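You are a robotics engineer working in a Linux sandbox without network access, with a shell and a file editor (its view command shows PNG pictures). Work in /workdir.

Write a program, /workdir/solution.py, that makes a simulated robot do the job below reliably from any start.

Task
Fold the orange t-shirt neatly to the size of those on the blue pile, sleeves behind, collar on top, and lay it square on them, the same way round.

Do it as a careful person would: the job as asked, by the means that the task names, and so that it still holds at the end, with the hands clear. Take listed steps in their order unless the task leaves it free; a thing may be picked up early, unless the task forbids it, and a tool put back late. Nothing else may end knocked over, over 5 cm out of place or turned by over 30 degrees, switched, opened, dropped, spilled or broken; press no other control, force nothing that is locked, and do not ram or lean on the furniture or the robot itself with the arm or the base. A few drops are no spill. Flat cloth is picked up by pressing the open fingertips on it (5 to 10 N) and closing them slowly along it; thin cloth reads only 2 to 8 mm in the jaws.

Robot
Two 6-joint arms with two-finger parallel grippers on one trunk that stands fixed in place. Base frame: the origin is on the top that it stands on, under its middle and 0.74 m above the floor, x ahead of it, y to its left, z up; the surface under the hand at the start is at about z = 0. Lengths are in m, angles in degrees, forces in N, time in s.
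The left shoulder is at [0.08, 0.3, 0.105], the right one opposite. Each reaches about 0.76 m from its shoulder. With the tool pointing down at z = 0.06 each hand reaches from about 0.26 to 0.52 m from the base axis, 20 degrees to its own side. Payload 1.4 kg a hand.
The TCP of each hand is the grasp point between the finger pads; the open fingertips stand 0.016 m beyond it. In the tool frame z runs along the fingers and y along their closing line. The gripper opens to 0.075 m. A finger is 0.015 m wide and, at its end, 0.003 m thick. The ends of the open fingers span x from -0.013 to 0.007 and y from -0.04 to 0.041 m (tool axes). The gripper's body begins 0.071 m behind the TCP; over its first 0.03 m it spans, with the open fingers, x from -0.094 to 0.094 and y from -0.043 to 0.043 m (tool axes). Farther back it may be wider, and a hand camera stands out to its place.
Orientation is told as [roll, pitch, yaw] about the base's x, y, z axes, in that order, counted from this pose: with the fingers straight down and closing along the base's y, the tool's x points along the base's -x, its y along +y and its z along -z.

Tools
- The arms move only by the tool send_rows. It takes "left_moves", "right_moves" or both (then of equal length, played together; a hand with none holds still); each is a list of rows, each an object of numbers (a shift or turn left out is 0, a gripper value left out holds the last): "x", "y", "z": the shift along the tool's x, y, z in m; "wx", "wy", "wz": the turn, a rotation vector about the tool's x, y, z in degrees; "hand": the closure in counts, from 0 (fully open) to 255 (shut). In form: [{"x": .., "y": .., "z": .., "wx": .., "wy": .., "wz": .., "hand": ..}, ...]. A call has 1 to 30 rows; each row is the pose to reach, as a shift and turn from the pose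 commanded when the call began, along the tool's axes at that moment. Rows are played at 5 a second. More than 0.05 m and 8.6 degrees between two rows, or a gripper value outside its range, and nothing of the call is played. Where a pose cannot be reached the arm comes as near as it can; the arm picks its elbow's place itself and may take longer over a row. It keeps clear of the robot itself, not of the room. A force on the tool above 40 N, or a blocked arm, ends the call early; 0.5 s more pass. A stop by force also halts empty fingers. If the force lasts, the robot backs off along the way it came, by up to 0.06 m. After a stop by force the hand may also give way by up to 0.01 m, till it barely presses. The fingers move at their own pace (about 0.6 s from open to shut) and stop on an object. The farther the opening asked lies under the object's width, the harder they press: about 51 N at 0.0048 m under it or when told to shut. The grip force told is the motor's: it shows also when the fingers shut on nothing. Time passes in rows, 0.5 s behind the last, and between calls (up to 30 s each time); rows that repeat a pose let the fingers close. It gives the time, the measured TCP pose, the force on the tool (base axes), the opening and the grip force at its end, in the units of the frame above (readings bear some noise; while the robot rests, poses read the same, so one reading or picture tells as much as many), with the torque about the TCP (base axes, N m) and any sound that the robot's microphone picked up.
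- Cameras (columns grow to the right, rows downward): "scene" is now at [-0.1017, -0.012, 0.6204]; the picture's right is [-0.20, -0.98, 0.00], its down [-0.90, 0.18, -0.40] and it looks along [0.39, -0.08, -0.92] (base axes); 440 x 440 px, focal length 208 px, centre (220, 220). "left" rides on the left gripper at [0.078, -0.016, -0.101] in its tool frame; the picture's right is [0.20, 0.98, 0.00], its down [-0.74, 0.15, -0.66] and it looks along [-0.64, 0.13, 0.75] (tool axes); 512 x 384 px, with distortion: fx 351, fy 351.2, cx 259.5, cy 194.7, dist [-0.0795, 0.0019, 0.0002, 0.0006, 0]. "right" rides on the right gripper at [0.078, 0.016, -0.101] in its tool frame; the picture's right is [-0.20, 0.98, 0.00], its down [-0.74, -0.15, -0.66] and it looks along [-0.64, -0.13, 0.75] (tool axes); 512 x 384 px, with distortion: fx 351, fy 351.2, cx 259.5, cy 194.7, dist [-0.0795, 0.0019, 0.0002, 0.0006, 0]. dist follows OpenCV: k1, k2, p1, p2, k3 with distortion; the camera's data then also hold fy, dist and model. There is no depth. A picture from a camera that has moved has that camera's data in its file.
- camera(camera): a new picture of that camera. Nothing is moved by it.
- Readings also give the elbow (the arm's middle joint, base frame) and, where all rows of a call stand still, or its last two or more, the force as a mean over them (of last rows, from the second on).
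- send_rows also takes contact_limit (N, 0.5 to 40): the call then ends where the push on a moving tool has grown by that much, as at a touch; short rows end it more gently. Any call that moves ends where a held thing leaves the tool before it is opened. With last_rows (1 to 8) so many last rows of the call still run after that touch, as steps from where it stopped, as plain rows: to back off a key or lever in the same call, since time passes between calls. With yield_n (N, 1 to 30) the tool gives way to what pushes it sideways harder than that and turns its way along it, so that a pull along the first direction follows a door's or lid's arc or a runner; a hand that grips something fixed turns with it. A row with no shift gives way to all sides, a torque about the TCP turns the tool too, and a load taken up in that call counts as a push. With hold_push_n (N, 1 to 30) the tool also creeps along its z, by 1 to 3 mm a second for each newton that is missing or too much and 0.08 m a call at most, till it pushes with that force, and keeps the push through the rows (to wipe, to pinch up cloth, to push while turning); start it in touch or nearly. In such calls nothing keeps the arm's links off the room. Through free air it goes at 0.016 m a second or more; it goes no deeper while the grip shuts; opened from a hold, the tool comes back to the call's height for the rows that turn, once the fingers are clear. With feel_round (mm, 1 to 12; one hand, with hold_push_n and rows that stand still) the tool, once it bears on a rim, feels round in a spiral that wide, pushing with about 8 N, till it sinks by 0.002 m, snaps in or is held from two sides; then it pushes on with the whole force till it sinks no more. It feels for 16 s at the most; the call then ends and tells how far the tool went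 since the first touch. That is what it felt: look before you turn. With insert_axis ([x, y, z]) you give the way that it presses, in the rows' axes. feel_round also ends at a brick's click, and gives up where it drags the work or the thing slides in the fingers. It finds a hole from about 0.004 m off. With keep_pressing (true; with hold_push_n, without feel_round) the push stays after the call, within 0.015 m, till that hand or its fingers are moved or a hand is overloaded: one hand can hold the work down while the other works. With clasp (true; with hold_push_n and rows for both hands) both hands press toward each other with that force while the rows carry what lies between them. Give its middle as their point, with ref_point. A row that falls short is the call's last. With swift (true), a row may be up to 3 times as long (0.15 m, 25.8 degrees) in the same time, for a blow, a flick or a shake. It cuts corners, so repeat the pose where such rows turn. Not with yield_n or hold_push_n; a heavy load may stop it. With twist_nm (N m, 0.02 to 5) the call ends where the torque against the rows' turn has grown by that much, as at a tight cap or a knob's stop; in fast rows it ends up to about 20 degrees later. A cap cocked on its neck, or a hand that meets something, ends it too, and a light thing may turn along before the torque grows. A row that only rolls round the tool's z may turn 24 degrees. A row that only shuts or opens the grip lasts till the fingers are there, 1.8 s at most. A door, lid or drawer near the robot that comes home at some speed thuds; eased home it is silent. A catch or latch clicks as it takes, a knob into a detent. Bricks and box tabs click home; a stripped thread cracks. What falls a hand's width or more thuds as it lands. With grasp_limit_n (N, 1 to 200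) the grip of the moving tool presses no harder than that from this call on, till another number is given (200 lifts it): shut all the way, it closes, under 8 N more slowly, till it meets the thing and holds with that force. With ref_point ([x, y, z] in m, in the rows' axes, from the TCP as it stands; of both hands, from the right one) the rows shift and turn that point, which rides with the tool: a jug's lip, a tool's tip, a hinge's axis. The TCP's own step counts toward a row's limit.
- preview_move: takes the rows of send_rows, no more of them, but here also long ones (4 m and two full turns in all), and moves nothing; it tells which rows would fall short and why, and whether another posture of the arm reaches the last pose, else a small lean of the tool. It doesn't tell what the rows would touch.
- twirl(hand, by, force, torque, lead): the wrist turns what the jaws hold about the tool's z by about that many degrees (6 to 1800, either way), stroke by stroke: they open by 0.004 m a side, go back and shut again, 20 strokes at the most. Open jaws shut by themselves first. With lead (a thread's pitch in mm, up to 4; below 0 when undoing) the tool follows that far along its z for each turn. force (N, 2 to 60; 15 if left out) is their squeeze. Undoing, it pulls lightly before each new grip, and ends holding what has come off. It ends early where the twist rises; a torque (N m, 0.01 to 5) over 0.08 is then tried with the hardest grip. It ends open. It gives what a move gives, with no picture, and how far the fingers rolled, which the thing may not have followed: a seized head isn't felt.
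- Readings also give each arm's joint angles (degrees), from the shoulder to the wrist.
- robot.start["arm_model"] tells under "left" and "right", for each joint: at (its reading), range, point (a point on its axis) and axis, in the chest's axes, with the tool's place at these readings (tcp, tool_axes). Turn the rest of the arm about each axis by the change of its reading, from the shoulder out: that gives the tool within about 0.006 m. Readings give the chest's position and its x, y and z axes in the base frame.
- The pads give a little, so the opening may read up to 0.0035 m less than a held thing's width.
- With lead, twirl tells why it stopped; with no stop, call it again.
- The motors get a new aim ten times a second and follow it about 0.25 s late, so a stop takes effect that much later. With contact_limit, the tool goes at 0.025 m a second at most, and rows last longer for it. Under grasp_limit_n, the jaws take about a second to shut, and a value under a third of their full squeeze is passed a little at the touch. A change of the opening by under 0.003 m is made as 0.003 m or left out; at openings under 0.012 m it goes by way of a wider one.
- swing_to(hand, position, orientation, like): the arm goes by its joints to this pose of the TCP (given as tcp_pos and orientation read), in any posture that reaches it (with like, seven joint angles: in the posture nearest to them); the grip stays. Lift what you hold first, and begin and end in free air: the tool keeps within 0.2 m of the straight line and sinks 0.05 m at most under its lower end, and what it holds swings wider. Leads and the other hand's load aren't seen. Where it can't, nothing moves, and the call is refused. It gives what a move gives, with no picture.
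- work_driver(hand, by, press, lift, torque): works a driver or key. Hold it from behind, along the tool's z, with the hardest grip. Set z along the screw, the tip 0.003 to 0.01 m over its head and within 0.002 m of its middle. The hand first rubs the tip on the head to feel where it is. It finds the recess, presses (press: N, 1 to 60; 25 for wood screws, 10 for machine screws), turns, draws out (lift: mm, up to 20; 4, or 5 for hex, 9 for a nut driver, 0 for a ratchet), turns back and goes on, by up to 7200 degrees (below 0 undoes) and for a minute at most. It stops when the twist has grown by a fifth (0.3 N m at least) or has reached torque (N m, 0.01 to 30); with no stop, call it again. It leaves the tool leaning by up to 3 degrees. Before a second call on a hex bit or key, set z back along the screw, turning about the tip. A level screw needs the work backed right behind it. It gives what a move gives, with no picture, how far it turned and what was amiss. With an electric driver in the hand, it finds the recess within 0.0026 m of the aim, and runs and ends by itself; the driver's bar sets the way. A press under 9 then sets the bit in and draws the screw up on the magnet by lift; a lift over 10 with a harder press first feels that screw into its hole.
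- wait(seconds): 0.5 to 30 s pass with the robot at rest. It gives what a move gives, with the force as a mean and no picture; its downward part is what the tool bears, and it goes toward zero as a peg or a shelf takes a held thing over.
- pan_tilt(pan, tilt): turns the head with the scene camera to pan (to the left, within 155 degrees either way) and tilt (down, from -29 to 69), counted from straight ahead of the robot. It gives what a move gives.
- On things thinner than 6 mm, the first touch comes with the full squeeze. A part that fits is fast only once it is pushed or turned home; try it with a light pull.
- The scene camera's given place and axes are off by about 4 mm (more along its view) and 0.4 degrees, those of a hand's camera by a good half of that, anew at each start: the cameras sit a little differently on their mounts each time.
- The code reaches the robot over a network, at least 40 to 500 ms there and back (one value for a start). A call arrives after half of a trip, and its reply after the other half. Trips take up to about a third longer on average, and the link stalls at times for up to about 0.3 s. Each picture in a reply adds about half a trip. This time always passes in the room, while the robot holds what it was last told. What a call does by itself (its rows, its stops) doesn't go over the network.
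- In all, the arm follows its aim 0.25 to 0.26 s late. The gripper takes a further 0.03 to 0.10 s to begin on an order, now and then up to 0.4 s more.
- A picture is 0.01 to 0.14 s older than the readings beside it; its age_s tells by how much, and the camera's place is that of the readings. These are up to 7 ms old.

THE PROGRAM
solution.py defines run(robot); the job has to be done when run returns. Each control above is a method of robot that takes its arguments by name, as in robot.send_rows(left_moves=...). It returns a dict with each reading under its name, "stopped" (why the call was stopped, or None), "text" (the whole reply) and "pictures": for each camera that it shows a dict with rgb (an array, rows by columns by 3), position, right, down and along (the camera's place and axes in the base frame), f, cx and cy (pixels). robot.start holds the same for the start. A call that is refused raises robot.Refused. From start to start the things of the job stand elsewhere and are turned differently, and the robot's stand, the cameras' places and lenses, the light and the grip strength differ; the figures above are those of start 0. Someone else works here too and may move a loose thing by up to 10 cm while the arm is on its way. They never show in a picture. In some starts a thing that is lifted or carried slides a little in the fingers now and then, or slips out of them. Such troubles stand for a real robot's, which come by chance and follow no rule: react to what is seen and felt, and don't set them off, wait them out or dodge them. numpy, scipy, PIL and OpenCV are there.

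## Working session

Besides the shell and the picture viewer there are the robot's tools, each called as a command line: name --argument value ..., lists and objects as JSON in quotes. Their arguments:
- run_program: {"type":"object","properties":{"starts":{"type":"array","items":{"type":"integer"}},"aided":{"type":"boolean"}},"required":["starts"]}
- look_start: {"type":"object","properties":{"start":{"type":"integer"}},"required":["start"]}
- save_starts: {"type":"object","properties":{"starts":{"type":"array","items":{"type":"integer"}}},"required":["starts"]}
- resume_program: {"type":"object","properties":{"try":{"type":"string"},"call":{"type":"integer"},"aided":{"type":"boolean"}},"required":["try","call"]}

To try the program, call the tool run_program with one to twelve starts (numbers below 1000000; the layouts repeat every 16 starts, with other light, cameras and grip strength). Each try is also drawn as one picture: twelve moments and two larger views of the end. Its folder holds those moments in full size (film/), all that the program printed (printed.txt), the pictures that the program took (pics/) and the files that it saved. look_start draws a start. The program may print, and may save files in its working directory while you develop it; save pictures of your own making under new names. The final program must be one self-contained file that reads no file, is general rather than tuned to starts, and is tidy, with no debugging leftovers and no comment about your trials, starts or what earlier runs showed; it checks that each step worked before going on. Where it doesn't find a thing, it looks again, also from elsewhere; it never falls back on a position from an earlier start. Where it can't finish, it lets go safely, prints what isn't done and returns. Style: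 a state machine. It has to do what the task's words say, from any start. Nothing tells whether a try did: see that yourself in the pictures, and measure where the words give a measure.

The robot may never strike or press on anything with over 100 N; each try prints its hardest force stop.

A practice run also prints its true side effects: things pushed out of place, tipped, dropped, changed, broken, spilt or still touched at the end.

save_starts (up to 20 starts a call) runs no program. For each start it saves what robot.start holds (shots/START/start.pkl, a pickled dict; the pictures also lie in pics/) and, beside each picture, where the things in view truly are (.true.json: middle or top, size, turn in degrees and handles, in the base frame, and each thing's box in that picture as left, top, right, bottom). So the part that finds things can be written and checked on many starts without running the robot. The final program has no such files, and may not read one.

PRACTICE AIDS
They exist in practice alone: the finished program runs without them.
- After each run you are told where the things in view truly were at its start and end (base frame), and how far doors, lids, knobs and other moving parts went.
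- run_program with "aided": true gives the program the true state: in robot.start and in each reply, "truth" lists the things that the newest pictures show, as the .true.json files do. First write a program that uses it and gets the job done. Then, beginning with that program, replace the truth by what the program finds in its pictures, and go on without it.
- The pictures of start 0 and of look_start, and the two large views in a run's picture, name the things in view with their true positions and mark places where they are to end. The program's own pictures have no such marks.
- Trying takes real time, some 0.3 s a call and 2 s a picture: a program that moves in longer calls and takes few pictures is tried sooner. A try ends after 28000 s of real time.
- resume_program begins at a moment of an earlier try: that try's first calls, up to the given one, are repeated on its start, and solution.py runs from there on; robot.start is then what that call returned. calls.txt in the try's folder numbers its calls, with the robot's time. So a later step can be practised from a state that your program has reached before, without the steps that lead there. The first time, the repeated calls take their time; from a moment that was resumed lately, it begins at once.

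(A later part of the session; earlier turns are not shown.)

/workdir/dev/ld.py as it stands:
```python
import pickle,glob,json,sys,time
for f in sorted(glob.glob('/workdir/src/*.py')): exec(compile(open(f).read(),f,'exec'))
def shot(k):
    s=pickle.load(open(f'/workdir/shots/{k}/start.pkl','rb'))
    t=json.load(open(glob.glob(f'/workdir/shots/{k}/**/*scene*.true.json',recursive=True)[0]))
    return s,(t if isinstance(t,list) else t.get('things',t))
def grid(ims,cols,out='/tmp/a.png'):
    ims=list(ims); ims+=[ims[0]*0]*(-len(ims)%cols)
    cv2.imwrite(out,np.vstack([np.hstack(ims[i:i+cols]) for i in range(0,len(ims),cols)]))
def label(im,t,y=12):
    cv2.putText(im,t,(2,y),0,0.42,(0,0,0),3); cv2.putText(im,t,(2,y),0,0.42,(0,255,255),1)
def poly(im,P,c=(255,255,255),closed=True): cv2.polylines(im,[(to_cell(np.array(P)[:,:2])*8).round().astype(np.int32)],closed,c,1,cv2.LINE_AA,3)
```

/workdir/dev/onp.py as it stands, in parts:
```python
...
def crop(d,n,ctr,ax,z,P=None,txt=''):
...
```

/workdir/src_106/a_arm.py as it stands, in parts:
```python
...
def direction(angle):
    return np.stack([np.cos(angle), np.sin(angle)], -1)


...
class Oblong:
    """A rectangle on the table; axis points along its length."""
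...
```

```bash
cd /workdir; cat src/e_plan.py; cat dev/dbg.py dev/onp.py dev/pk_data.py
```

```text
# ---------------------------------------------------------------- where to take the shirt and where to lay it

BARRED = 20.0
SHOULDER_HOLD, HEM_HOLD, SLEEVE_HOLD = np.array([[0.12, 0.06], [0.14, 0.405], [0.223, 0.112]])
HANDLES = np.array([SHOULDER_HOLD, SHOULDER_HOLD * [-1, 1], HEM_HOLD * [-1, 1], HEM_HOLD, SLEEVE_HOLD, SLEEVE_HOLD * [-1, 1]])
SHOULDERS, HEMS, SLEEVES = (0, 1), (2, 3), (4, 5)
TOP_HOLDS, HEM_HOLDS, SIDE_HOLDS = [(0, 1), (1, 0), (4, 5), (5, 4)], [(2, 3), (3, 2)], [(0, 3), (3, 0), (1, 2), (2, 1)]
HOLDS = TOP_HOLDS + HEM_HOLDS + SIDE_HOLDS                              # the left hand's handle, then the right one's
FOLD_HOLD = np.array([[0.089, 0.05], HEM_HOLD])                         # the shoulder on the first fold's line, and the hem
SLEEVE_END, HEM_CORNER = np.array([0.245, 0.113]), np.array([0.16, 0.413])
FOLD_EDGE = np.array([0.086, 0.093])                                    # where that fold then lies at shoulder and hem
STRIP_WIDTH = 0.168
STRIP_BITE = np.array([0.045, 0.021])                                   # from the strip's end and side to a shoulder's grip
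SHOULDER_SIGNS = (-1, 1), (1, -1)                                       # the strip's sides that the two hands may take
POST_MARGIN = 0.155                                                     # between the head's post and those grips
ADVANCES = np.arange(-0.02, 0.26, 0.03)                                 # how far the shoulders may be drawn forward
SHIRT_SPOTS = np.vstack([SHIRT_RIM[::4], SHIRT_MIDDLE + 0.55 * (SHIRT_RIM[::8] - SHIRT_MIDDLE)])
ROBOT_FEET = [Oblong((0.06, y), (0, 1), 0.21, 0.1) for y in (0.3, -0.3)] + [Oblong((0.01, 0), (0, 1), 0.1, 0.1)]


class Lay:
    """Where the hands end when they lay cloth down; it then lies beyond them, toward slant. May hold arrays."""

    def __init__(self, middle, slant):
        self.middle, self.slant = middle, slant

    def __getitem__(self, index):
        return Lay(self.middle[index], self.slant[index])

    def place(self, spots):
        """From (to the left along the hands' line, out from it) to the table."""
        out = direction(self.slant)[..., None, :]
        return self.middle[..., None, :] + spots[:, :1] * left_of(out) + spots[:, 1:] * out

    def ends(self, span):
        return dict(zip(SIDES, self.place(np.array([[span / 2, 0], [-span / 2, 0]]))))

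    def way(self, hold, uv):
        """Where a direction on the shirt will point when it is laid down from this hold."""
        return unit(np.subtract(*self.place(as_held(hold, np.array([uv, [0, 0]]))[0])))


def as_held(hold, uv):
    """Points of the shirt in a lay's terms when it is held at these two points; and whether it then lies face up."""
    middle, line = hold.mean(0), unit(hold[0] - hold[1])
    sense = np.sign(left_of(line) @ (SHIRT_MIDDLE - middle))
    return (uv - middle) @ np.c_[line, sense * left_of(line)], sense > 0


def hanging_depth(hold):
    return as_held(hold, SHIRT_OUTLINE)[0][:, 1].max()


def loose_depth(span):
    """How far down cloth may hang that is held at two unknown points this far apart."""
    return np.clip(0.59 - 0.55 * span, 0.32, 0.43)


def shoulders_of(strip, signs):
    return np.array([strip.point(strip.length / 2 - STRIP_BITE[0], sign * (strip.width / 2 - STRIP_BITE[1])) for sign in signs])


def shoulder_grips(strip, signs):
    return {side: Grip(spot, -direction(heading(strip.axis) + sign * np.radians(18)), opening=0.042, slack=18)
            for side, sign, spot in zip(SIDES, signs, shoulders_of(strip, signs))}


class Planner:
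    """Knows what each place on the table costs, and the cheapest way from any hold on the shirt to its first fold."""

    def __init__(self, hands):
        table = hands.table
        self.hands, self.table, self.pile = hands, table, table.pile
        self.inside = table.inside(MAP_XY)
        self.clear = np.minimum.reduce([thing.distance(MAP_XY) for thing in ROBOT_FEET + [table.pile]])
        self.reach, self.pinching, self.landing = {}, {}, {}
        for side in SIDES:
            self.reach[side], some_way = self._reach(side)
            awkward = BARRED * (self.clear < 0.03) + 10 * np.maximum(0, 0.06 - self.clear) + 40 * np.maximum(0, 0.1 - MAP_XY[..., 0])
            awkward += 25 * np.maximum(0, 0.25 - np.linalg.norm(MAP_XY - ARM_BASE[other(side)], axis=-1))
            self.pinching[side] = self.reach[side] + awkward + BARRED * (self.inside < 0) + 20 * np.maximum(0, 0.04 - self.inside)
            self.landing[side] = some_way + awkward + 40 * np.maximum(0, 0.02 - self.inside)
        self.lying = 25 * np.clip(1 - self.clear / 0.025, 0, 1) + 4 * np.clip(-self.inside / 0.05 + 0.2, 0, 3)
        x, y, slant = np.meshgrid(np.arange(0.12, 0.42, 0.015), np.arange(-0.3, 0.31, 0.015),
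                                  np.radians(np.arange(-70, 71, 7)))
        self.lays = Lay(np.c_[x.ravel(), y.ravel()], slant.ravel())
        self.collar_hand = "left" if table.pile.centre[1] > 0 else "right"
        self.first_side = SIGN[self.collar_hand]
        self.fold_hold = self.by_hand(FOLD_HOLD * [self.first_side, 1])
        self.fold_lay, self.usual_lay = self._fold_lay(), self.loose_lay(0.34)[0]
        self.to_go, self.best_lay = self._routes()

    def by_hand(self, shoulder_and_hem):
        """The two in the order left hand, right hand."""
        return shoulder_and_hem[::self.first_side]

    def _reach(self, side):
        """Costs by how far the tool has to lean to get down at each place: turned any way, and turned as suits it best."""
        stride = 10
        angles = np.radians(np.stack(np.meshgrid((0, -90, 90), np.arange(-130, -39, 9), (-25, 0, 25),
                                                 indexing="ij"), -1)[..., [1, 2, 0]].reshape(3, -1, 3))
        spots = at(MAP_XY[stride // 2::stride, stride // 2::stride], 0.0)
        near = np.linalg.norm(spots[..., :2] - ARM_BASE[side], axis=-1) < 0.7
        tips, angles = np.broadcast_arrays(spots[near][:, None, None], angles)
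        frames = wrist_frame(side, tips, angles)
        lean = np.where(self.table.usable(side, tips, frames), np.arccos(-frames[..., 2, 2].clip(-1, 1)), 9).min(-1)
        costs = np.full((2, *near.shape), BARRED)
        costs[:, near] = np.minimum(BARRED, [0.8 * (lean[:, 0] ** 2 + lean[:, 1:].min(-1) ** 2), 1.6 * lean.min(-1) ** 2])
        costs += 10 * np.maximum(0, np.linalg.norm(spots[..., :2] - ARM_BASE[side], axis=-1) - 0.5)
        return [cv2.resize(layer, MAP_SHAPE[::-1]) for layer in costs]

    def pair_cost(self, left, right):
        slant = heading(-left_of(left - right))
        return (sample(self.pinching["left"], left) + sample(self.pinching["right"], right)
                + 0.2 * slant ** 2 + BARRED * (np.abs(slant) > np.radians(100)))

    def lay_costs(self, span, depth, spots):
        """For each lay: the hands' reach at both ends of their way, and the room that the cloth finds."""
        costs = sample(self.lying, self.lays.place(spots)).mean(-1) + 0.15 * self.lays.slant ** 2
        for side, sign in SIGN.items():
            end, top = np.moveaxis(self.lays.place(np.array([[sign * span / 2, 0], [sign * span / 2, depth + SWING_OUT]])), 1, 0)
            stretch = np.hypot(np.linalg.norm(top - ARM_BASE[side], axis=-1) - SHOULDER[0], depth + HANG_CLEAR - SHOULDER[1])
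            costs += 0.7 * sample(self.landing[side], end) + 30 * np.maximum(0, stretch - 0.715)
            costs += 60 * np.maximum(0, sign * top[:, 1] + 0.07 - self.table.room[side])
            costs += 30 * np.maximum(0, 0.27 - np.linalg.norm(top - ARM_BASE[side], axis=-1))
        return costs

    def _hold_costs(self, hold):
        spots = as_held(hold, SHIRT_SPOTS)[0]
        spots[:, 1] = np.abs(spots[:, 1])
        return self.lay_costs(np.linalg.norm(hold[0] - hold[1]), hanging_depth(hold), spots)

    def _placed(self, hold, uv):
        return np.moveaxis(self.lays.place(as_held(hold, uv)[0]), 1, 0)

    def loose_lay(self, span):
        """The lay for cloth of unknown shape, with its far corners on the table and in reach, and the span for it."""
        options = []
        for used in np.linspace(span, min(span, 0.34), 5):
            spots = np.array([[along * min(used, 0.55 - 0.7 * out), out] for along in np.linspace(-0.54, 0.54, 7) for out in (0, 0.1, 0.2, 0.3)])
            far = self.lays.place(spots[3::4])
            costs = np.minimum(*(sample(self.reach[side], far) for side in SIDES)).clip(0, 2).mean(-1)
            costs += self.lay_costs(used, loose_depth(span), spots) + 12 * (span - used)
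            costs += 0.7 * np.minimum(3, self.pair_cost(*np.moveaxis(self.lays.place(np.array([[used / 2, 0], [-used / 2, 0]])), 1, 0)))
            options.append((costs.min(), self.lays[costs.argmin()], used))
        return min(options, key=lambda option: option[0])[1:]

    def _fold_lay(self):
        """The first fold's lay leaves the other side in reach, and the shoulders in reach of both hands."""
        hold, second = self.fold_hold, np.array([SLEEVE_END, HEM_CORNER]) * [-self.first_side, 1]
        costs = self._hold_costs(hold)
        for side, spot in zip(SIDES, self._placed(hold, self.by_hand(second))):
            costs += 1.5 * sample(self.reach[side], spot) + 60 * np.maximum(0, 0.025 - sample(self.inside, spot))
        rim = self._placed(hold, SHIRT_OUTLINE[SHIRT_OUTLINE[:, 0] * self.first_side < 0.14])
        costs += 70 * np.maximum(0, 0.045 - self.pile.distance(rim).min(0))
        middle, neck = self._placed(hold, np.array([[0, SHIRT_LENGTH / 2], [0, 0]]))
        strips = Oblong(middle, neck - middle, SHIRT_LENGTH, STRIP_WIDTH + 0.008)
        costs += 40 * np.maximum(0, POST_MARGIN - np.linalg.norm(shoulders_of(strips, (1, -1)) - HEAD_POST[0, :2], axis=-1).min(0))
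        costs += np.min([self.crossing_costs(shoulders_of(strips, signs), strips.axis) for signs in SHOULDER_SIGNS], (0, 1))
        return self.lays[min(costs.argsort()[:600:3], key=lambda k: costs[k] + np.mean([
            self._crowding(strips.moved(middle[k] + shift, strips.axis[k])) for shift in (0.015 * strips.axis[k], [-0.015, 0])]))]

    def _crowding(self, strip):
        """The cost of the two hands' frames at the strip's shoulders."""
        signs = min(SHOULDER_SIGNS, key=lambda signs: self.pair_cost(*shoulders_of(strip, signs)))
        try:
            goals = dict(zip(SIDES, shoulders_of(strip, signs) - 0.15 * strip.axis))
            return choose_frames(self.hands, shoulder_grips(strip, signs), goals, -CROSS_ROLL * np.array(signs))
        except Trouble:
            return 6.0

    def crossing_costs(self, shoulders, axis):
        """For each advance: the cost of the cross fold with the left and the right hand at these shoulders."""
        costs = []
        for advance in ADVANCES:
            goals = shoulders + (advance - CROSS_TRAVEL) * axis
            corners = np.concatenate([goals - 0.04 * axis, goals + 0.18 * axis])
            costs.append(self.pair_cost(*shoulders) + 2 * advance
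                         + sum(sample(self.landing[side], goal) + 25 * np.maximum(0, 0.19 - np.linalg.norm(goal - ARM_BASE[side], axis=-1))
                               for side, goal in zip(SIDES, goals))
                         + 40 * np.maximum(0, 0.06 - self.pile.distance(corners).min(0))
                         + 40 * np.maximum(0, 0.05 - np.minimum(sample(self.clear, corners), sample(self.inside, corners)).min(0)))
        return np.array(costs)

    def _routes(self):
        """For each hold: the cost of getting from it to the first fold, and the lay that leads there."""
        own, onward, folding = [], [], []
        for hold in HOLDS:
            points = HANDLES[list(hold)]
            own.append(1 + self._hold_costs(points))
            handles = self._placed(points, HANDLES)
            onward.append([self.pair_cost(handles[left], handles[right]) + BARRED * (hold in TOP_HOLDS and (left, right) not in HEM_HOLDS)
                           for left, right in HOLDS])
            ready = as_held(points, points)[1] and hold not in TOP_HOLDS and (self.first_side < 0) not in hold
            folding.append(2 * self.pair_cost(*self._placed(points, self.fold_hold)) + (0 if ready else np.inf))
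        to_go = np.full(len(HOLDS), np.inf)
        for _ in range(4):
            totals = np.array(own) + np.minimum(folding, (np.array(onward) + to_go[:, None]).min(1))
            to_go = totals.min(1)
        return dict(zip(HOLDS, to_go)), {hold: self.lays[k] for hold, k in zip(HOLDS, totals.argmin(1))}


def choose_crossing(hands, planner, strip):
    """The best cross fold that the arms can do: grips, each hand's foremost and last point, its roll, its last frame."""
    options = [(cost + 1.5 * (1 - share), signs, advance, share) for signs in SHOULDER_SIGNS for share in (1, 0.5, 0)
               for cost, advance in zip(planner.crossing_costs(shoulders_of(strip, signs), strip.axis), ADVANCES)]
    for _, signs, advance, share in sorted(options, key=lambda option: option[0])[:18]:
        grips, rolls = shoulder_grips(strip, signs), -share * CROSS_ROLL * np.array(signs)
        ends = shoulders_of(strip, signs)[:, None] + np.outer([advance, advance - CROSS_TRAVEL], strip.axis)
        try:
            choose_frames(hands, grips, dict(zip(SIDES, ends[:, 1])), rolls)
            paths = cross_paths(grips, ends, rolls, None)
            rows = hands.plan({side: [grips[side].pose(0, z) for z in (0.12, 0.01)] + paths[side] for side in SIDES})
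        except Trouble:
            hands.robot.note("no way %.1f %.2f" % (_, advance), share, sys.exception())  # DBG
            continue
        frames = {side: rows[side][-1][1] for side in SIDES}
        if hands.can_follow(trial_paths(ends[:, 1], frames, -strip.axis)):
            hands.robot.note("crossing cost %.1f advance %.2f room %.3f" % (_, advance, room_between(*(arm_balls(s, *g.pose(0, 0.01)[:2]) for s, g in grips.items()))), signs, "tilts", [int(np.degrees(np.arccos(-f[2, 2]))) for f in [g.frame for g in grips.values()] + list(frames.values())], "rolls", [int(np.degrees(nearest_turn(heading(frames[s][:, 1]) - heading(grips[s].frame[:, 1]), 0))) for s in SIDES], "q6", [int(np.degrees(solve_arm(s, *r[k][:2])[0][5])) for k in (-len(rows["left"]) // 2 - 2, -1) for s, r in rows.items()])  # DBG
            return grips, ends, rolls, frames
    raise Trouble("the hands cannot fold the strip where it lies")
import sys,os,time,pickle,warnings,traceback,json
warnings.simplefilter('ignore')
START=int(''.join(ch for ch in os.getcwd().split('start')[-1].split('_')[0] if ch.isdigit()) or 0) if 'start' in os.getcwd() else -1
class Spy:
    def __init__(s,r): s.r=r; s.start=r.start; s.n=0; s.log=open('log.txt','w'); s.truth=r.start.get('truth'); s.t0=time.time(); s.clock=0
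    def note(s,*a): print('#%d t%.0f'%(s.n,s.clock),*a,file=s.log,flush=True)
    def __getattr__(s,name):
        def f(**k):
            s.n+=1
            try: r=getattr(s.r,name)(**k)
            except Exception as e:
                print(s.n,name,'REFUSED',e,file=s.log,flush=True); raise
            s.clock=r.get('clock',s.clock)
            if r.get('truth') is not None: s.truth=r['truth']
            msg=''
            if 'left_tcp_pos' in r:
                for h in ('left','right'):
                    if h+'_moves' in k or k.get('hand')==h: msg+=' %s %s F%s w%.4f g%.0f'%(h[0].upper(),r[h+'_tcp_pos'],r[h+'_ft_force'],r[h+'_gripper_width'],r[h+'_grip_force'])
                if name=='send_rows': msg+=' n=%d'%len(k.get('left_moves') or k.get('right_moves'))
            if r.get('stopped'): msg+=' STOP '+str(r['stopped'])
            if name=='send_rows':
                extra=[l for l in r['text'].split('\n') if not l.startswith(('left_','right_','chest','clock','head pan','left joints allow','right joints allow'))]
                if extra: msg+=' | '+' | '.join(extra)
            if name=='camera':
                pickle.dump({'pic':r['pictures'][k['camera']],'truth':r.get('truth')},open('cam%03d.pkl'%s.n,'wb'))
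                msg+=' '+k['camera']
                for t in r.get('truth') or []:
                    if 'orange' in t['name']: msg+=' oc %s neck %s open %s top %s'%(t.get('own_corners'),t.get('neck'),t.get('lies_open'),t.get('top_z'))
            print('  %d %s t%.1f w%.0f%s'%(s.n,name,s.clock,time.time()-s.t0,msg),file=s.log,flush=True)
            return r
        return f
    def tee(s):
        t=[x for x in s.truth or [] if 'orange' in x['name']]
        return t[0] if t else None
def save_top(spy,view,tag,pts=(),lines=(),truth=True):
    im=np.ascontiguousarray(view[...,::-1]).copy()
    t=spy.tee() if truth else None
    if t and 'own_corners' in t:
        for p,c,l in zip(t['own_corners']+[t['neck']],[(0,255,0)]*2+[(255,255,0)]*2+[(255,0,255)],'01234'):
            cv2.circle(im,tuple(int(v) for v in to_cell(np.array(p[:2]))),3,c,-1)
    for p in pts: cv2.drawMarker(im,tuple(int(v) for v in to_cell(np.array(p[:2]))),(0,0,255),cv2.MARKER_CROSS,9,1)
    for l in lines: cv2.polylines(im,[to_cell(np.array(l)[:,:2]).round().astype(np.int32)],False,(255,255,255),1)
    cv2.imwrite('t%03d_%s.jpg'%(spy.n,tag),im[50:410,50:550],[cv2.IMWRITE_JPEG_QUALITY,92])
def true_pose(robot):
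    t=robot.tee()
    if not t or 'corners' not in t: return
    c=np.array(t['corners'])[:,:2]; n=np.array(t['neck'])[:2]; m=c.mean(0)
    e=[c[1]-c[0]+c[2]-c[3],c[2]-c[1]+c[3]-c[0]]; e=max(e+[-e[0],-e[1]],key=lambda v:unit(v)@(m-n)); w=abs((c[2]-c[0])@left_of(unit(e)))
    b=max([x for x in robot.start['truth']+robot.truth if 'blue' in x['name']][::-1],key=lambda x:x['centre'][2]>0.02); ax=direction(np.radians(b['yaw']+90)); ax*=np.sign(ax@e); P=Oblong(b['centre'][:2],ax,0.229,0.189)
    robot.note('TRUE mid',P.own(m).round(3),'turn %.0f'%np.degrees(nearest_turn(heading(e)-heading(ax),0)),'size %.3f x %.3f'%(np.linalg.norm(e)/2,w),'neck',P.own(n).round(3),'top',t['top_z'],'pile',b['centre'][:2],b['yaw'])
# onp.py RUN size [starts]: the packet before the carry, each SEEN picture and the result on the pile (pile's collar down)
exec(open('/workdir/dev/ld.py').read()); import re,os
run,S,mode=sys.argv[1],int(sys.argv[2]),sys.argv[3]; ims=[]
ds=[d for r in run.split(',') for d in sorted(glob.glob(f'/workdir/runs/{r}_*'),key=lambda d:int(d.split('start')[1])) if len(sys.argv)<5 or d.split('start')[1] in sys.argv[4:]]
def crop(d,n,ctr,ax,z,P=None,txt=''):
    c=pickle.load(open(d+'/cam%03d.pkl'%n,'rb')); p=c['pic']; t=[x for x in c['truth'] or [] if 'orange' in x['name']]; R=0.165
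    if ctr is None: m=orange_patch(top_view(p,z)); ctr=MAP_XY[m].mean(0); ax=enclosing_oblong(MAP_XY[m][::3],np.array(t[0]['neck'])[:2]-ctr).axis
    g=np.linspace(-R,R,S); XY=ctr+g[:,None,None]*ax+g[None,:,None]*left_of(ax)
    px=project(p,np.dstack([XY,np.full((S,S),z)]))-0.5; im=cv2.remap(np.ascontiguousarray(p['rgb'][...,::-1]),px.astype(np.float32),None,cv2.INTER_LANCZOS4)
    im=np.clip(im*(225/np.percentile(im[...,2],85)),0,255).astype(np.uint8); f=lambda q:tuple(int(v) for v in (np.array([left_of(ax),ax])@(np.array(q[:2])-ctr)+R)/(2*R)*S)
    if P is not None: cv2.polylines(im,[np.array([f(q) for q in P.corners()])],True,(255,255,255),1)
    if t:
        for q,col in zip(t[0]['own_corners']+[t[0]['neck']],[(0,255,0)]*2+[(255,255,0)]*2+[(255,0,255)]): cv2.circle(im,f(q),2,col,-1)
    label(im,'s%s #%d %s'%(d.split('start')[1],n,txt)+(' t%.0f'%(1000*t[0]['top_z']) if t else '')); return im
for d in ds:
    L=open(d+'/log.txt').read().split('\n'); P=None; last=None; seen=[]
    for l in L:
        m=re.search(r' pile \[\s*(\S+)\s+(\S+?)\s*\] (\S+) (\S+) (\S+)',l)
        if m and 'TRUE' not in l: v=[float(x) for x in m.groups()]; P=Oblong(v[:2],direction(np.radians(v[2])),v[3],v[4])
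        if ' SEEN ' in l: seen.append(int(l[1:].split()[0]))
        if ' PACKET ' in l:
            n=int(l[1:].split()[0]); miss=float(l.split('miss ')[1].split()[0])
            if miss<0.15:
                row=[crop(d,last,None,None,0.014)] if 'b' in mode and last else []
                if 's' in mode: row+=[crop(d,k,P.centre,P.axis,0.056,P,'seen') for k in seen]
                row+=[crop(d,n,P.centre,P.axis,0.056,P,'m%.0f'%(1000*miss))]
                if 's' in mode: row=row+[0*row[0]]*(5-len(row))
                ims+=row; seen=[]
            last=n
grid(ims,min(len(ims),5 if 's' in mode else 1780//S))
exec(open('/workdir/dev/ld.py').read()); import re,os
def packets(runs):
    out=[]
    for d in sorted(sum([glob.glob(f'/workdir/runs/{r}_*') for r in runs],[])):
        for f in sorted(glob.glob(d+'/t*packet.jpg')):
            n=int(os.path.basename(f)[1:4]); c=pickle.load(open(d+'/cam%03d.pkl'%n,'rb')); t=[x for x in c['truth'] if 'orange' in x['name']][0]
            fl=0.042*(t['centre'][2]>0.04)
            if 'corners' in t and t['lies_open']<0.33: out.append((os.path.basename(d),n,c['pic'],t,fl))
    return out
```

```bash
cd /workdir; python3 dev/onp.py 106 220 b; grep -h -E " SEEN | TRUE |PACKET.*miss 0\.[01]| CARRY " runs/106_start2{08,09,11,12,14,15,16}/log.txt | cut -c1-200 | head -80
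```

```text
#154 t264 CARRY left [0.48 0.08] 180.0 z [0.15  0.11  0.172] cost 2.5 (carry 0.6, as is 4.4) tilts [10, 10] tries 0
#159 t281 CARRY left [0.48 0.1 ] -160.0 z [0.15  0.11  0.172] cost 1.7 (carry 0.5, as is 0.6) tilts [10, 13] tries 3
#164 t305 CARRY 0 [0.476 0.095] -167.0 z [0.15  0.11  0.172] cost 0.5 (carry 0.5, as is 0.5) tilts [10, 13] tries 0
#172 t322 SEEN [-0.035  0.009] 24
#172 t322 TRUE mid [-0.037  0.021] turn -16 size 0.169 x 0.174 neck [-0.137  0.031] top 0.079 pile [0.266, 0.237] -60.0
#174 t326 SEEN [-0.001 -0.001] -1
#174 t326 TRUE mid [0.011 0.003] turn -26 size 0.168 x 0.171 neck [-0.09   0.028] top 0.077 pile [0.266, 0.237] -60.0
#177 t332 PACKET 0.195 x 0.190 fill 0.95 over 0.013 print True miss 0.086 off [0.012 0.005] turn -29
#129 t244 CARRY left [0.22 0.06] -38.0 z [0.15  0.11  0.172] cost 2.1 (carry 0.6, as is 22.5) tilts [17, 17] tries 0
#134 t257 CARRY 0 [0.21  0.055] -44.0 z [0.15  0.11  0.172] cost 0.7 (carry 0.7, as is 0.7) tilts [25, 21] tries 0
#142 t275 SEEN [-0.013 -0.002] -0
#142 t275 TRUE mid [-0.029 -0.003] turn 3 size 0.180 x 0.162 neck [-0.127  0.008] top 0.089 pile [0.404, -0.183] 81.0
#144 t278 SEEN [ 0.001 -0.003] 2
#144 t278 TRUE mid [-0.015 -0.003] turn 6 size 0.182 x 0.165 neck [-0.117  0.003] top 0.09 pile [0.404, -0.183] 81.0
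#147 t283 PACKET 0.240 x 0.176 fill 0.96 over 0.006 print True miss 0.025 off [ 0.001 -0.003] turn 5
#275 t508 CARRY left [0.24 0.08] -38.0 z [0.15  0.11  0.172] cost 2.2 (carry 0.6, as is 22.6) tilts [21, 17] tries 0
#280 t521 CARRY 0 [0.232 0.081] -48.0 z [0.15  0.11  0.172] cost 0.8 (carry 0.8, as is 0.8) tilts [21, 17] tries 0
#288 t539 SEEN [-0.003  0.   ] 0
#288 t539 TRUE mid [-0.025 -0.006] turn 4 size 0.183 x 0.168 neck [-0.126 -0.008] top 0.09 pile [0.404, -0.183] 81.0
#291 t543 PACKET 0.248 x 0.182 fill 0.97 over 0.008 print True miss 0.031 off [-0.011 -0.   ] turn 0
#145 t287 CARRY left [0.28 0.14] -39.0 z [0.15  0.11  0.172] cost 2.2 (carry 0.7, as is 22.9) tilts [13, 16] tries 0
#150 t300 CARRY 0 [0.28  0.142] -39.0 z [0.15  0.11  0.172] cost 0.7 (carry 0.7, as is 0.7) tilts [13, 16] tries 0
#158 t318 SEEN [-0.018  0.005] 2
#158 t318 TRUE mid [-0.019  0.008] turn 2 size 0.160 x 0.203 neck [-0.125 -0.012] top 0.087 pile [0.352, -0.151] 81.0
#160 t322 SEEN [0.002 0.003] 0
#160 t322 TRUE mid [0.003 0.004] turn -2 size 0.157 x 0.198 neck [-0.104 -0.013] top 0.088 pile [0.352, -0.151] 81.0
#163 t327 PACKET 0.212 x 0.206 fill 0.96 over 0.015 print True miss 0.021 off [ 0.002 -0.   ] turn -6
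#112 t211 CARRY 0 [ 0.27 -0.04] 110.0 z [0.15  0.11  0.172] cost 1.9 (carry 1.9, as is 1.9) tilts [25, 8] tries 0
#121 t234 SEEN [-0.002 -0.004] 3
#121 t234 TRUE mid [-0.005  0.003] turn -7 size 0.186 x 0.160 neck [-0.11   0.019] top 0.083 pile [0.247, 0.321] -88.0
#124 t238 PACKET 0.197 x 0.200 fill 0.96 over 0.007 print True miss 0.022 off [-0.002 -0.001] turn -5
#327 t579 CARRY left [0.36 0.06] 161.0 z [0.15  0.11  0.172] cost 2.2 (carry 0.5, as is 2.0) tilts [9, 31] tries 1
#332 t593 CARRY 0 [0.354 0.06 ] 164.0 z [0.15  0.11  0.172] cost 0.5 (carry 0.5, as is 0.5) tilts [9, 31] tries 0
#341 t612 SEEN [ 0.001 -0.002] -0
#341 t612 TRUE mid [-0.004 -0.006] turn -2 size 0.190 x 0.155 neck [-0.112 -0.002] top 0.081 pile [0.246, 0.32] -88.0
#344 t616 PACKET 0.207 x 0.190 fill 0.92 over 0.008 print True miss 0.012 off [ 0.001 -0.004] turn 2
#197 t388 CARRY left [0.3  0.06] -44.0 z [0.15  0.11  0.172] cost 2.1 (carry 0.7, as is 22.3) tilts [17, 17] tries 0
#202 t401 CARRY 0 [0.304 0.054] -44.0 z [0.15  0.11  0.172] cost 0.7 (carry 0.7, as is 0.7) tilts [17, 17] tries 0
#216 t433 SEEN [-0.014 -0.007] -5
#216 t433 TRUE mid [-0.026 -0.01 ] turn 0 size 0.187 x 0.175 neck [-0.121 -0.01 ] top 0.085 pile [0.35, -0.287] 64.0
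#218 t436 SEEN [-0.003 -0.004] 2
#218 t436 TRUE mid [-0.01  -0.004] turn 5 size 0.189 x 0.178 neck [-0.12  -0.013] top 0.083 pile [0.35, -0.287] 64.0
#221 t441 PACKET 0.237 x 0.200 fill 0.96 over 0.012 print True miss 0.017 off [-0.006 -0.003] turn 4
#111 t217 CARRY left [ 0.22 -0.06] -25.0 z [0.15  0.11  0.172] cost 2.4 (carry 0.6, as is 23.2) tilts [38, 12] tries 0
#116 t232 CARRY 0 [ 0.234 -0.056] -26.0 z [0.15  0.11  0.172] cost 0.7 (carry 0.7, as is 0.7) tilts [38, 10] tries 0
#125 t255 SEEN [-0.02   0.006] -14
#125 t255 TRUE mid [-0.026 -0.018] turn 6 size 0.176 x 0.181 neck [-0.131 -0.012] top 0.088 pile [0.353, -0.302] 95.0
#127 t259 SEEN [-0.    -0.004] -6
#127 t259 TRUE mid [-0.004 -0.019] turn 10 size 0.176 x 0.182 neck [-0.111 -0.021] top 0.082 pile [0.353, -0.302] 95.0
#129 t262 SEEN [-0.001  0.001] -6
#129 t262 TRUE mid [-0.002 -0.015] turn 14 size 0.176 x 0.183 neck [-0.108 -0.024] top 0.082 pile [0.353, -0.302] 95.0
#133 t270 PACKET 0.219 x 0.204 fill 0.97 over 0.006 print True miss 0.048 off [ 0.004 -0.01 ] turn 18
#372 t707 CARRY left [ 0.22 -0.06] -25.0 z [0.15  0.11  0.172] cost 2.4 (carry 0.6, as is 23.1) tilts [38, 12] tries 0
#377 t720 CARRY 0 [ 0.232 -0.053] -25.0 z [0.15  0.11  0.172] cost 0.7 (carry 0.7, as is 0.7) tilts [38, 10] tries 0
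#385 t739 SEEN [-0.012  0.   ] -1
#385 t739 TRUE mid [-0.028 -0.005] turn -2 size 0.182 x 0.187 neck [-0.125  0.002] top 0.083 pile [0.354, -0.303] 95.0
#387 t742 SEEN [-0.003  0.005] -8
#387 t742 TRUE mid [-0.013 -0.006] turn -2 size 0.184 x 0.192 neck [-0.119  0.002] top 0.081 pile [0.354, -0.303] 95.0
#389 t746 SEEN [-0.     0.006] -9
#389 t746 TRUE mid [-0.007 -0.006] turn 2 size 0.183 x 0.195 neck [-0.115 -0.004] top 0.081 pile [0.354, -0.303] 95.0
#393 t753 PACKET 0.230 x 0.217 fill 0.94 over 0.013 print True miss 0.039 off [ 0.001 -0.005] turn 9
#404 t730 CARRY left [0.3  0.18] -21.0 z [0.245 0.02  0.17 ] cost 5.1 (carry 3.5, as is 5.4) tilts [35, 9] tries 2
#409 t745 CARRY 0 [0.312 0.174] -38.0 z [0.245 0.02  0.17 ] cost 3.8 (carry 3.8, as is 3.5) tilts [40, 11] tries 1
#421 t775 SEEN [-0.021 -0.003] -4
#421 t775 TRUE mid [-0.03  -0.003] turn -0 size 0.150 x 0.210 neck [-0.127 -0.003] top 0.081 pile [0.227, -0.108] 109.0
#423 t777 SEEN [0.    0.002] -2
#423 t777 TRUE mid [-0.009  0.003] turn -0 size 0.156 x 0.212 neck [-0.106 -0.001] top 0.076 pile [0.227, -0.108] 109.0
#426 t782 PACKET 0.206 x 0.222 fill 0.97 over 0.010 print True miss 0.023 off [-0.003  0.002] turn -2
```

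View /tmp/a.png

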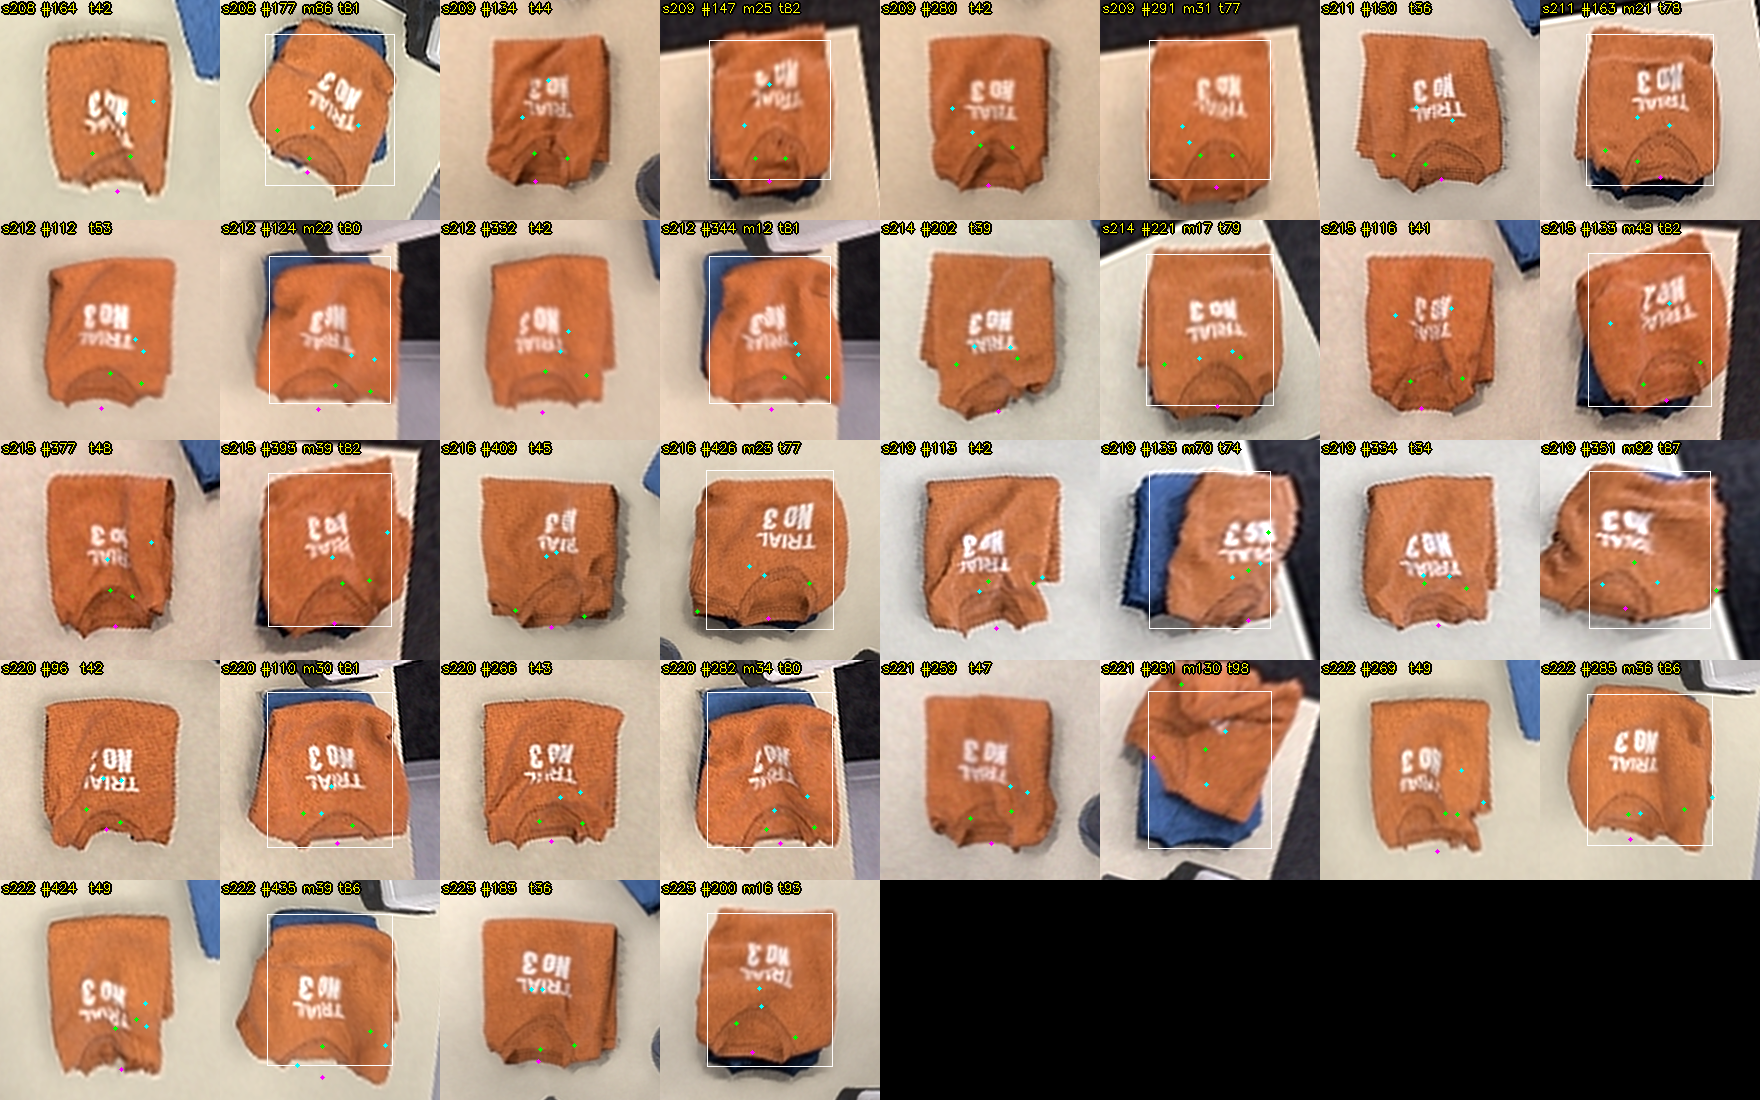

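```bash
cd /workdir; cat dev/ld.py; cat > dev/seen1.py <<'E'
# seen1.py RUN size [starts]: the first SEEN picture of each carry, with the pile and the true corners
exec(open('/workdir/dev/ld.py').read()); import re,os
src=open('/workdir/dev/onp.py').read(); exec(src[src.index('def crop'):src.index('for d in ds:')])
run,S=sys.argv[1],int(sys.argv[2]); ims=[]
ds=[d for r in run.split(',') for d in sorted(glob.glob(f'/workdir/runs/{r}_*'),key=lambda d:int(d.split('start')[1].split('_')[0])) if len(sys.argv)<4 or d.split('start')[1] in sys.argv[3:]]
for d in ds:
    first=True
    for l in open(d+'/log.txt').read().split('\n'):
        m=re.search(r' pile \[\s*(\S+)\s+(\S+?)\s*\] (\S+) (\S+) (\S+)',l)
        if m and 'TRUE' not in l: v=[float(x) for x in m.groups()]; P=Oblong(v[:2],direction(np.radians(v[2])),v[3],v[4])
        if ' CARRY ' in l: first=True
        if ' SEEN ' in l and first: first=False; ims.append(crop(d,int(l[1:].split()[0]),P.centre,P.axis,0.056,P,'seen'))
grid(ims,min(len(ims),1780//S))
E
python3 dev/seen1.py 106 290; grep -h -E " SEEN | TRUE |PACKET.*miss 0\.[01]| CARRY 0" runs/106_start2{19,20,21,22,23}/log.txt | cut -c1-160
```

```text
import pickle,glob,json,sys,time
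for f in sorted(glob.glob('/workdir/src/*.py')): exec(compile(open(f).read(),f,'exec'))
def shot(k):
    s=pickle.load(open(f'/workdir/shots/{k}/start.pkl','rb'))
    t=json.load(open(glob.glob(f'/workdir/shots/{k}/**/*scene*.true.json',recursive=True)[0]))
    return s,(t if isinstance(t,list) else t.get('things',t))
def grid(ims,cols,out='/tmp/a.png'):
    ims=list(ims); ims+=[ims[0]*0]*(-len(ims)%cols)
    cv2.imwrite(out,np.vstack([np.hstack(ims[i:i+cols]) for i in range(0,len(ims),cols)]))
def label(im,t,y=12):
    cv2.putText(im,t,(2,y),0,0.42,(0,0,0),3); cv2.putText(im,t,(2,y),0,0.42,(0,255,255),1)
def poly(im,P,c=(255,255,255),closed=True): cv2.polylines(im,[(to_cell(np.array(P)[:,:2])*8).round().astype(np.int32)],closed,c,1,cv2.LINE_AA,3)
#113 t218 CARRY 0 [ 0.286 -0.043] 121.0 z [0.15  0.11  0.172] cost 1.5 (carry 1.5, as is 1.5) tilts [21, 13] tries 0
#122 t241 SEEN [0.017 0.034] -5
#122 t241 TRUE mid [-0.036  0.01 ] turn 5 size 0.182 x 0.189 neck [-0.124 -0.001] top 0.091 pile [0.594, 0.087] 160.0
#124 t245 SEEN [0.014 0.031] -9
#124 t245 TRUE mid [-0.034 -0.016] turn -1 size 0.183 x 0.184 neck [-0.124 -0.021] top 0.091 pile [0.597, 0.091] 159.0
#126 t250 SEEN [0.009 0.018] -26
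#126 t250 TRUE mid [-0.025 -0.04 ] turn -1 size 0.176 x 0.200 neck [-0.129 -0.042] top 0.083 pile [0.597, 0.091] 159.0
#133 t262 PACKET 0.220 x 0.141 fill 0.79 over 0.012 print False miss 0.070 off [-0.013 -0.036] turn -7
#334 t666 CARRY 0 [ 0.329 -0.081] 106.0 z [0.15  0.11  0.172] cost 0.8 (carry 0.8, as is 0.8) tilts [9, 31] tries 0
#343 t688 SEEN [ 0.038 -0.028] 14
#343 t688 TRUE mid [-0.033  0.008] turn 0 size 0.169 x 0.207 neck [-0.126  0.002] top 0.083 pile [0.617, 0.109] 156.0
#345 t693 SEEN [0.03 0.04] -0
#345 t693 TRUE mid [-0.03   0.028] turn 4 size 0.167 x 0.203 neck [-0.123  0.016] top 0.085 pile [0.617, 0.114] 153.0
#347 t698 SEEN [-0.015 -0.029] 13
#347 t698 TRUE mid [-0.022  0.015] turn 3 size 0.171 x 0.206 neck [-0.121  0.006] top 0.08 pile [0.636, 0.102] 147.0
#351 t707 PACKET 0.209 x 0.258 fill 0.90 over 0.020 print True miss 0.092 off [0.006 0.031] turn -15
#96 t216 CARRY 0 [ 0.275 -0.007] 118.0 z [0.15  0.11  0.172] cost 1.6 (carry 1.6, as is 1.6) tilts [17, 7] tries 0
#105 t241 SEEN [-0.001 -0.013] 11
#105 t241 TRUE mid [-0.015 -0.006] turn 4 size 0.182 x 0.180 neck [-0.117 -0.027] top 0.078 pile [0.257, 0.312] -95.0
#107 t246 SEEN [ 0.002 -0.005] 3
#107 t246 TRUE mid [-0.008 -0.006] turn 2 size 0.184 x 0.176 neck [-0.116 -0.015] top 0.079 pile [0.257, 0.312] -95.0
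#110 t252 PACKET 0.197 x 0.217 fill 0.94 over 0.012 print True miss 0.030 off [-0.008  0.002] turn 2
#266 t578 CARRY 0 [ 0.287 -0.027] 121.0 z [0.15  0.11  0.172] cost 1.5 (carry 1.5, as is 1.5) tilts [21, 13] tries 0
#275 t602 SEEN [-0.015 -0.009] -8
#275 t602 TRUE mid [-0.023  0.   ] turn 6 size 0.172 x 0.182 neck [-0.122 -0.018] top 0.087 pile [0.257, 0.312] -95.0
#282 t613 PACKET 0.198 x 0.201 fill 0.95 over 0.010 print True miss 0.034 off [-0.015  0.004] turn 0
#259 t540 CARRY 0 [0.196 0.071] -47.0 z [0.17  0.08  0.172] cost 3.2 (carry 3.2, as is 3.2) tilts [25, 17] tries 0
#270 t577 SEEN [0.002 0.027] -8
#270 t577 TRUE mid [0.013 0.017] turn -16 size 0.165 x 0.178 neck [-0.047  0.099] top 0.089 pile [0.277, -0.289] 109.0
#274 t594 SEEN [0.027 0.016] -7
#274 t594 TRUE mid [-0.022  0.01 ] turn 61 size 0.148 x 0.194 neck [-0.006 -0.093] top 0.088 pile [0.277, -0.289] 109.0
#277 t605 SEEN [0.013 0.013] -14
#277 t605 TRUE mid [ 0.045 -0.004] turn -34 size 0.150 x 0.184 neck [0.016 0.089] top 0.121 pile [0.277, -0.289] 109.0
#281 t613 PACKET 0.212 x 0.207 fill 0.91 over 0.013 print True miss 0.130 off [ 0.066 -0.002] turn -24
#269 t468 CARRY 0 [0.386 0.016] 168.0 z [0.15  0.11  0.172] cost 0.5 (carry 0.5, as is 0.5) tilts [8, 16] tries 0
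#277 t484 SEEN [-0.008 -0.007] 3
#277 t484 TRUE mid [-0.015  0.008] turn -5 size 0.180 x 0.169 neck [-0.12   0.015] top 0.093 pile [0.263, 0.251] -84.0
#279 t487 SEEN [-0.009 -0.004] 3
#279 t487 TRUE mid [-0.013 -0.001] turn -8 size 0.181 x 0.170 neck [-0.114  0.025] top 0.087 pile [0.263, 0.251] -84.0
#281 t491 SEEN [-0.011 -0.004] 4
#281 t491 TRUE mid [-0.003  0.003] turn -8 size 0.181 x 0.167 neck [-0.105  0.028] top 0.087 pile [0.263, 0.251] -84.0
#285 t499 PACKET 0.213 x 0.203 fill 0.95 over 0.010 print True miss 0.036 off [0.012 0.01 ] turn -8
#424 t736 CARRY 0 [0.388 0.014] 168.0 z [0.15  0.11  0.172] cost 0.5 (carry 0.5, as is 0.5) tilts [8, 16] tries 0
#432 t752 SEEN [ 0.002 -0.003] -2
#432 t752 TRUE mid [-0.012  0.017] turn -4 size 0.202 x 0.168 neck [-0.123  0.018] top 0.088 pile [0.263, 0.252] -84.0
#435 t756 PACKET 0.207 x 0.216 fill 0.93 over 0.012 print True miss 0.039 off [-0.009  0.012] turn -7
#183 t316 CARRY 0 [0.209 0.095] -42.0 z [0.17  0.08  0.172] cost 1.4 (carry 1.4, as is 1.4) tilts [13, 11] tries 0
#193 t346 SEEN [-0.022  0.019] -6
#193 t346 TRUE mid [-0.032  0.014] turn -6 size 0.168 x 0.181 neck [-0.119  0.056] top 0.087 pile [0.286, -0.184] 89.0
#195 t348 SEEN [-0.001  0.007] -5
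#195 t348 TRUE mid [-0.01  -0.004] turn -3 size 0.170 x 0.185 neck [-0.101  0.037] top 0.087 pile [0.286, -0.184] 89.0
#197 t351 SEEN [0.001 0.004] -3
#197 t351 TRUE mid [ 0.    -0.002] turn -4 size 0.160 x 0.196 neck [-0.099  0.028] top 0.088 pile [0.286, -0.184] 89.0
#200 t355 PACKET 0.212 x 0.198 fill 0.97 over 0.008 print True miss 0.016 off [0.006 0.004] turn -1
```

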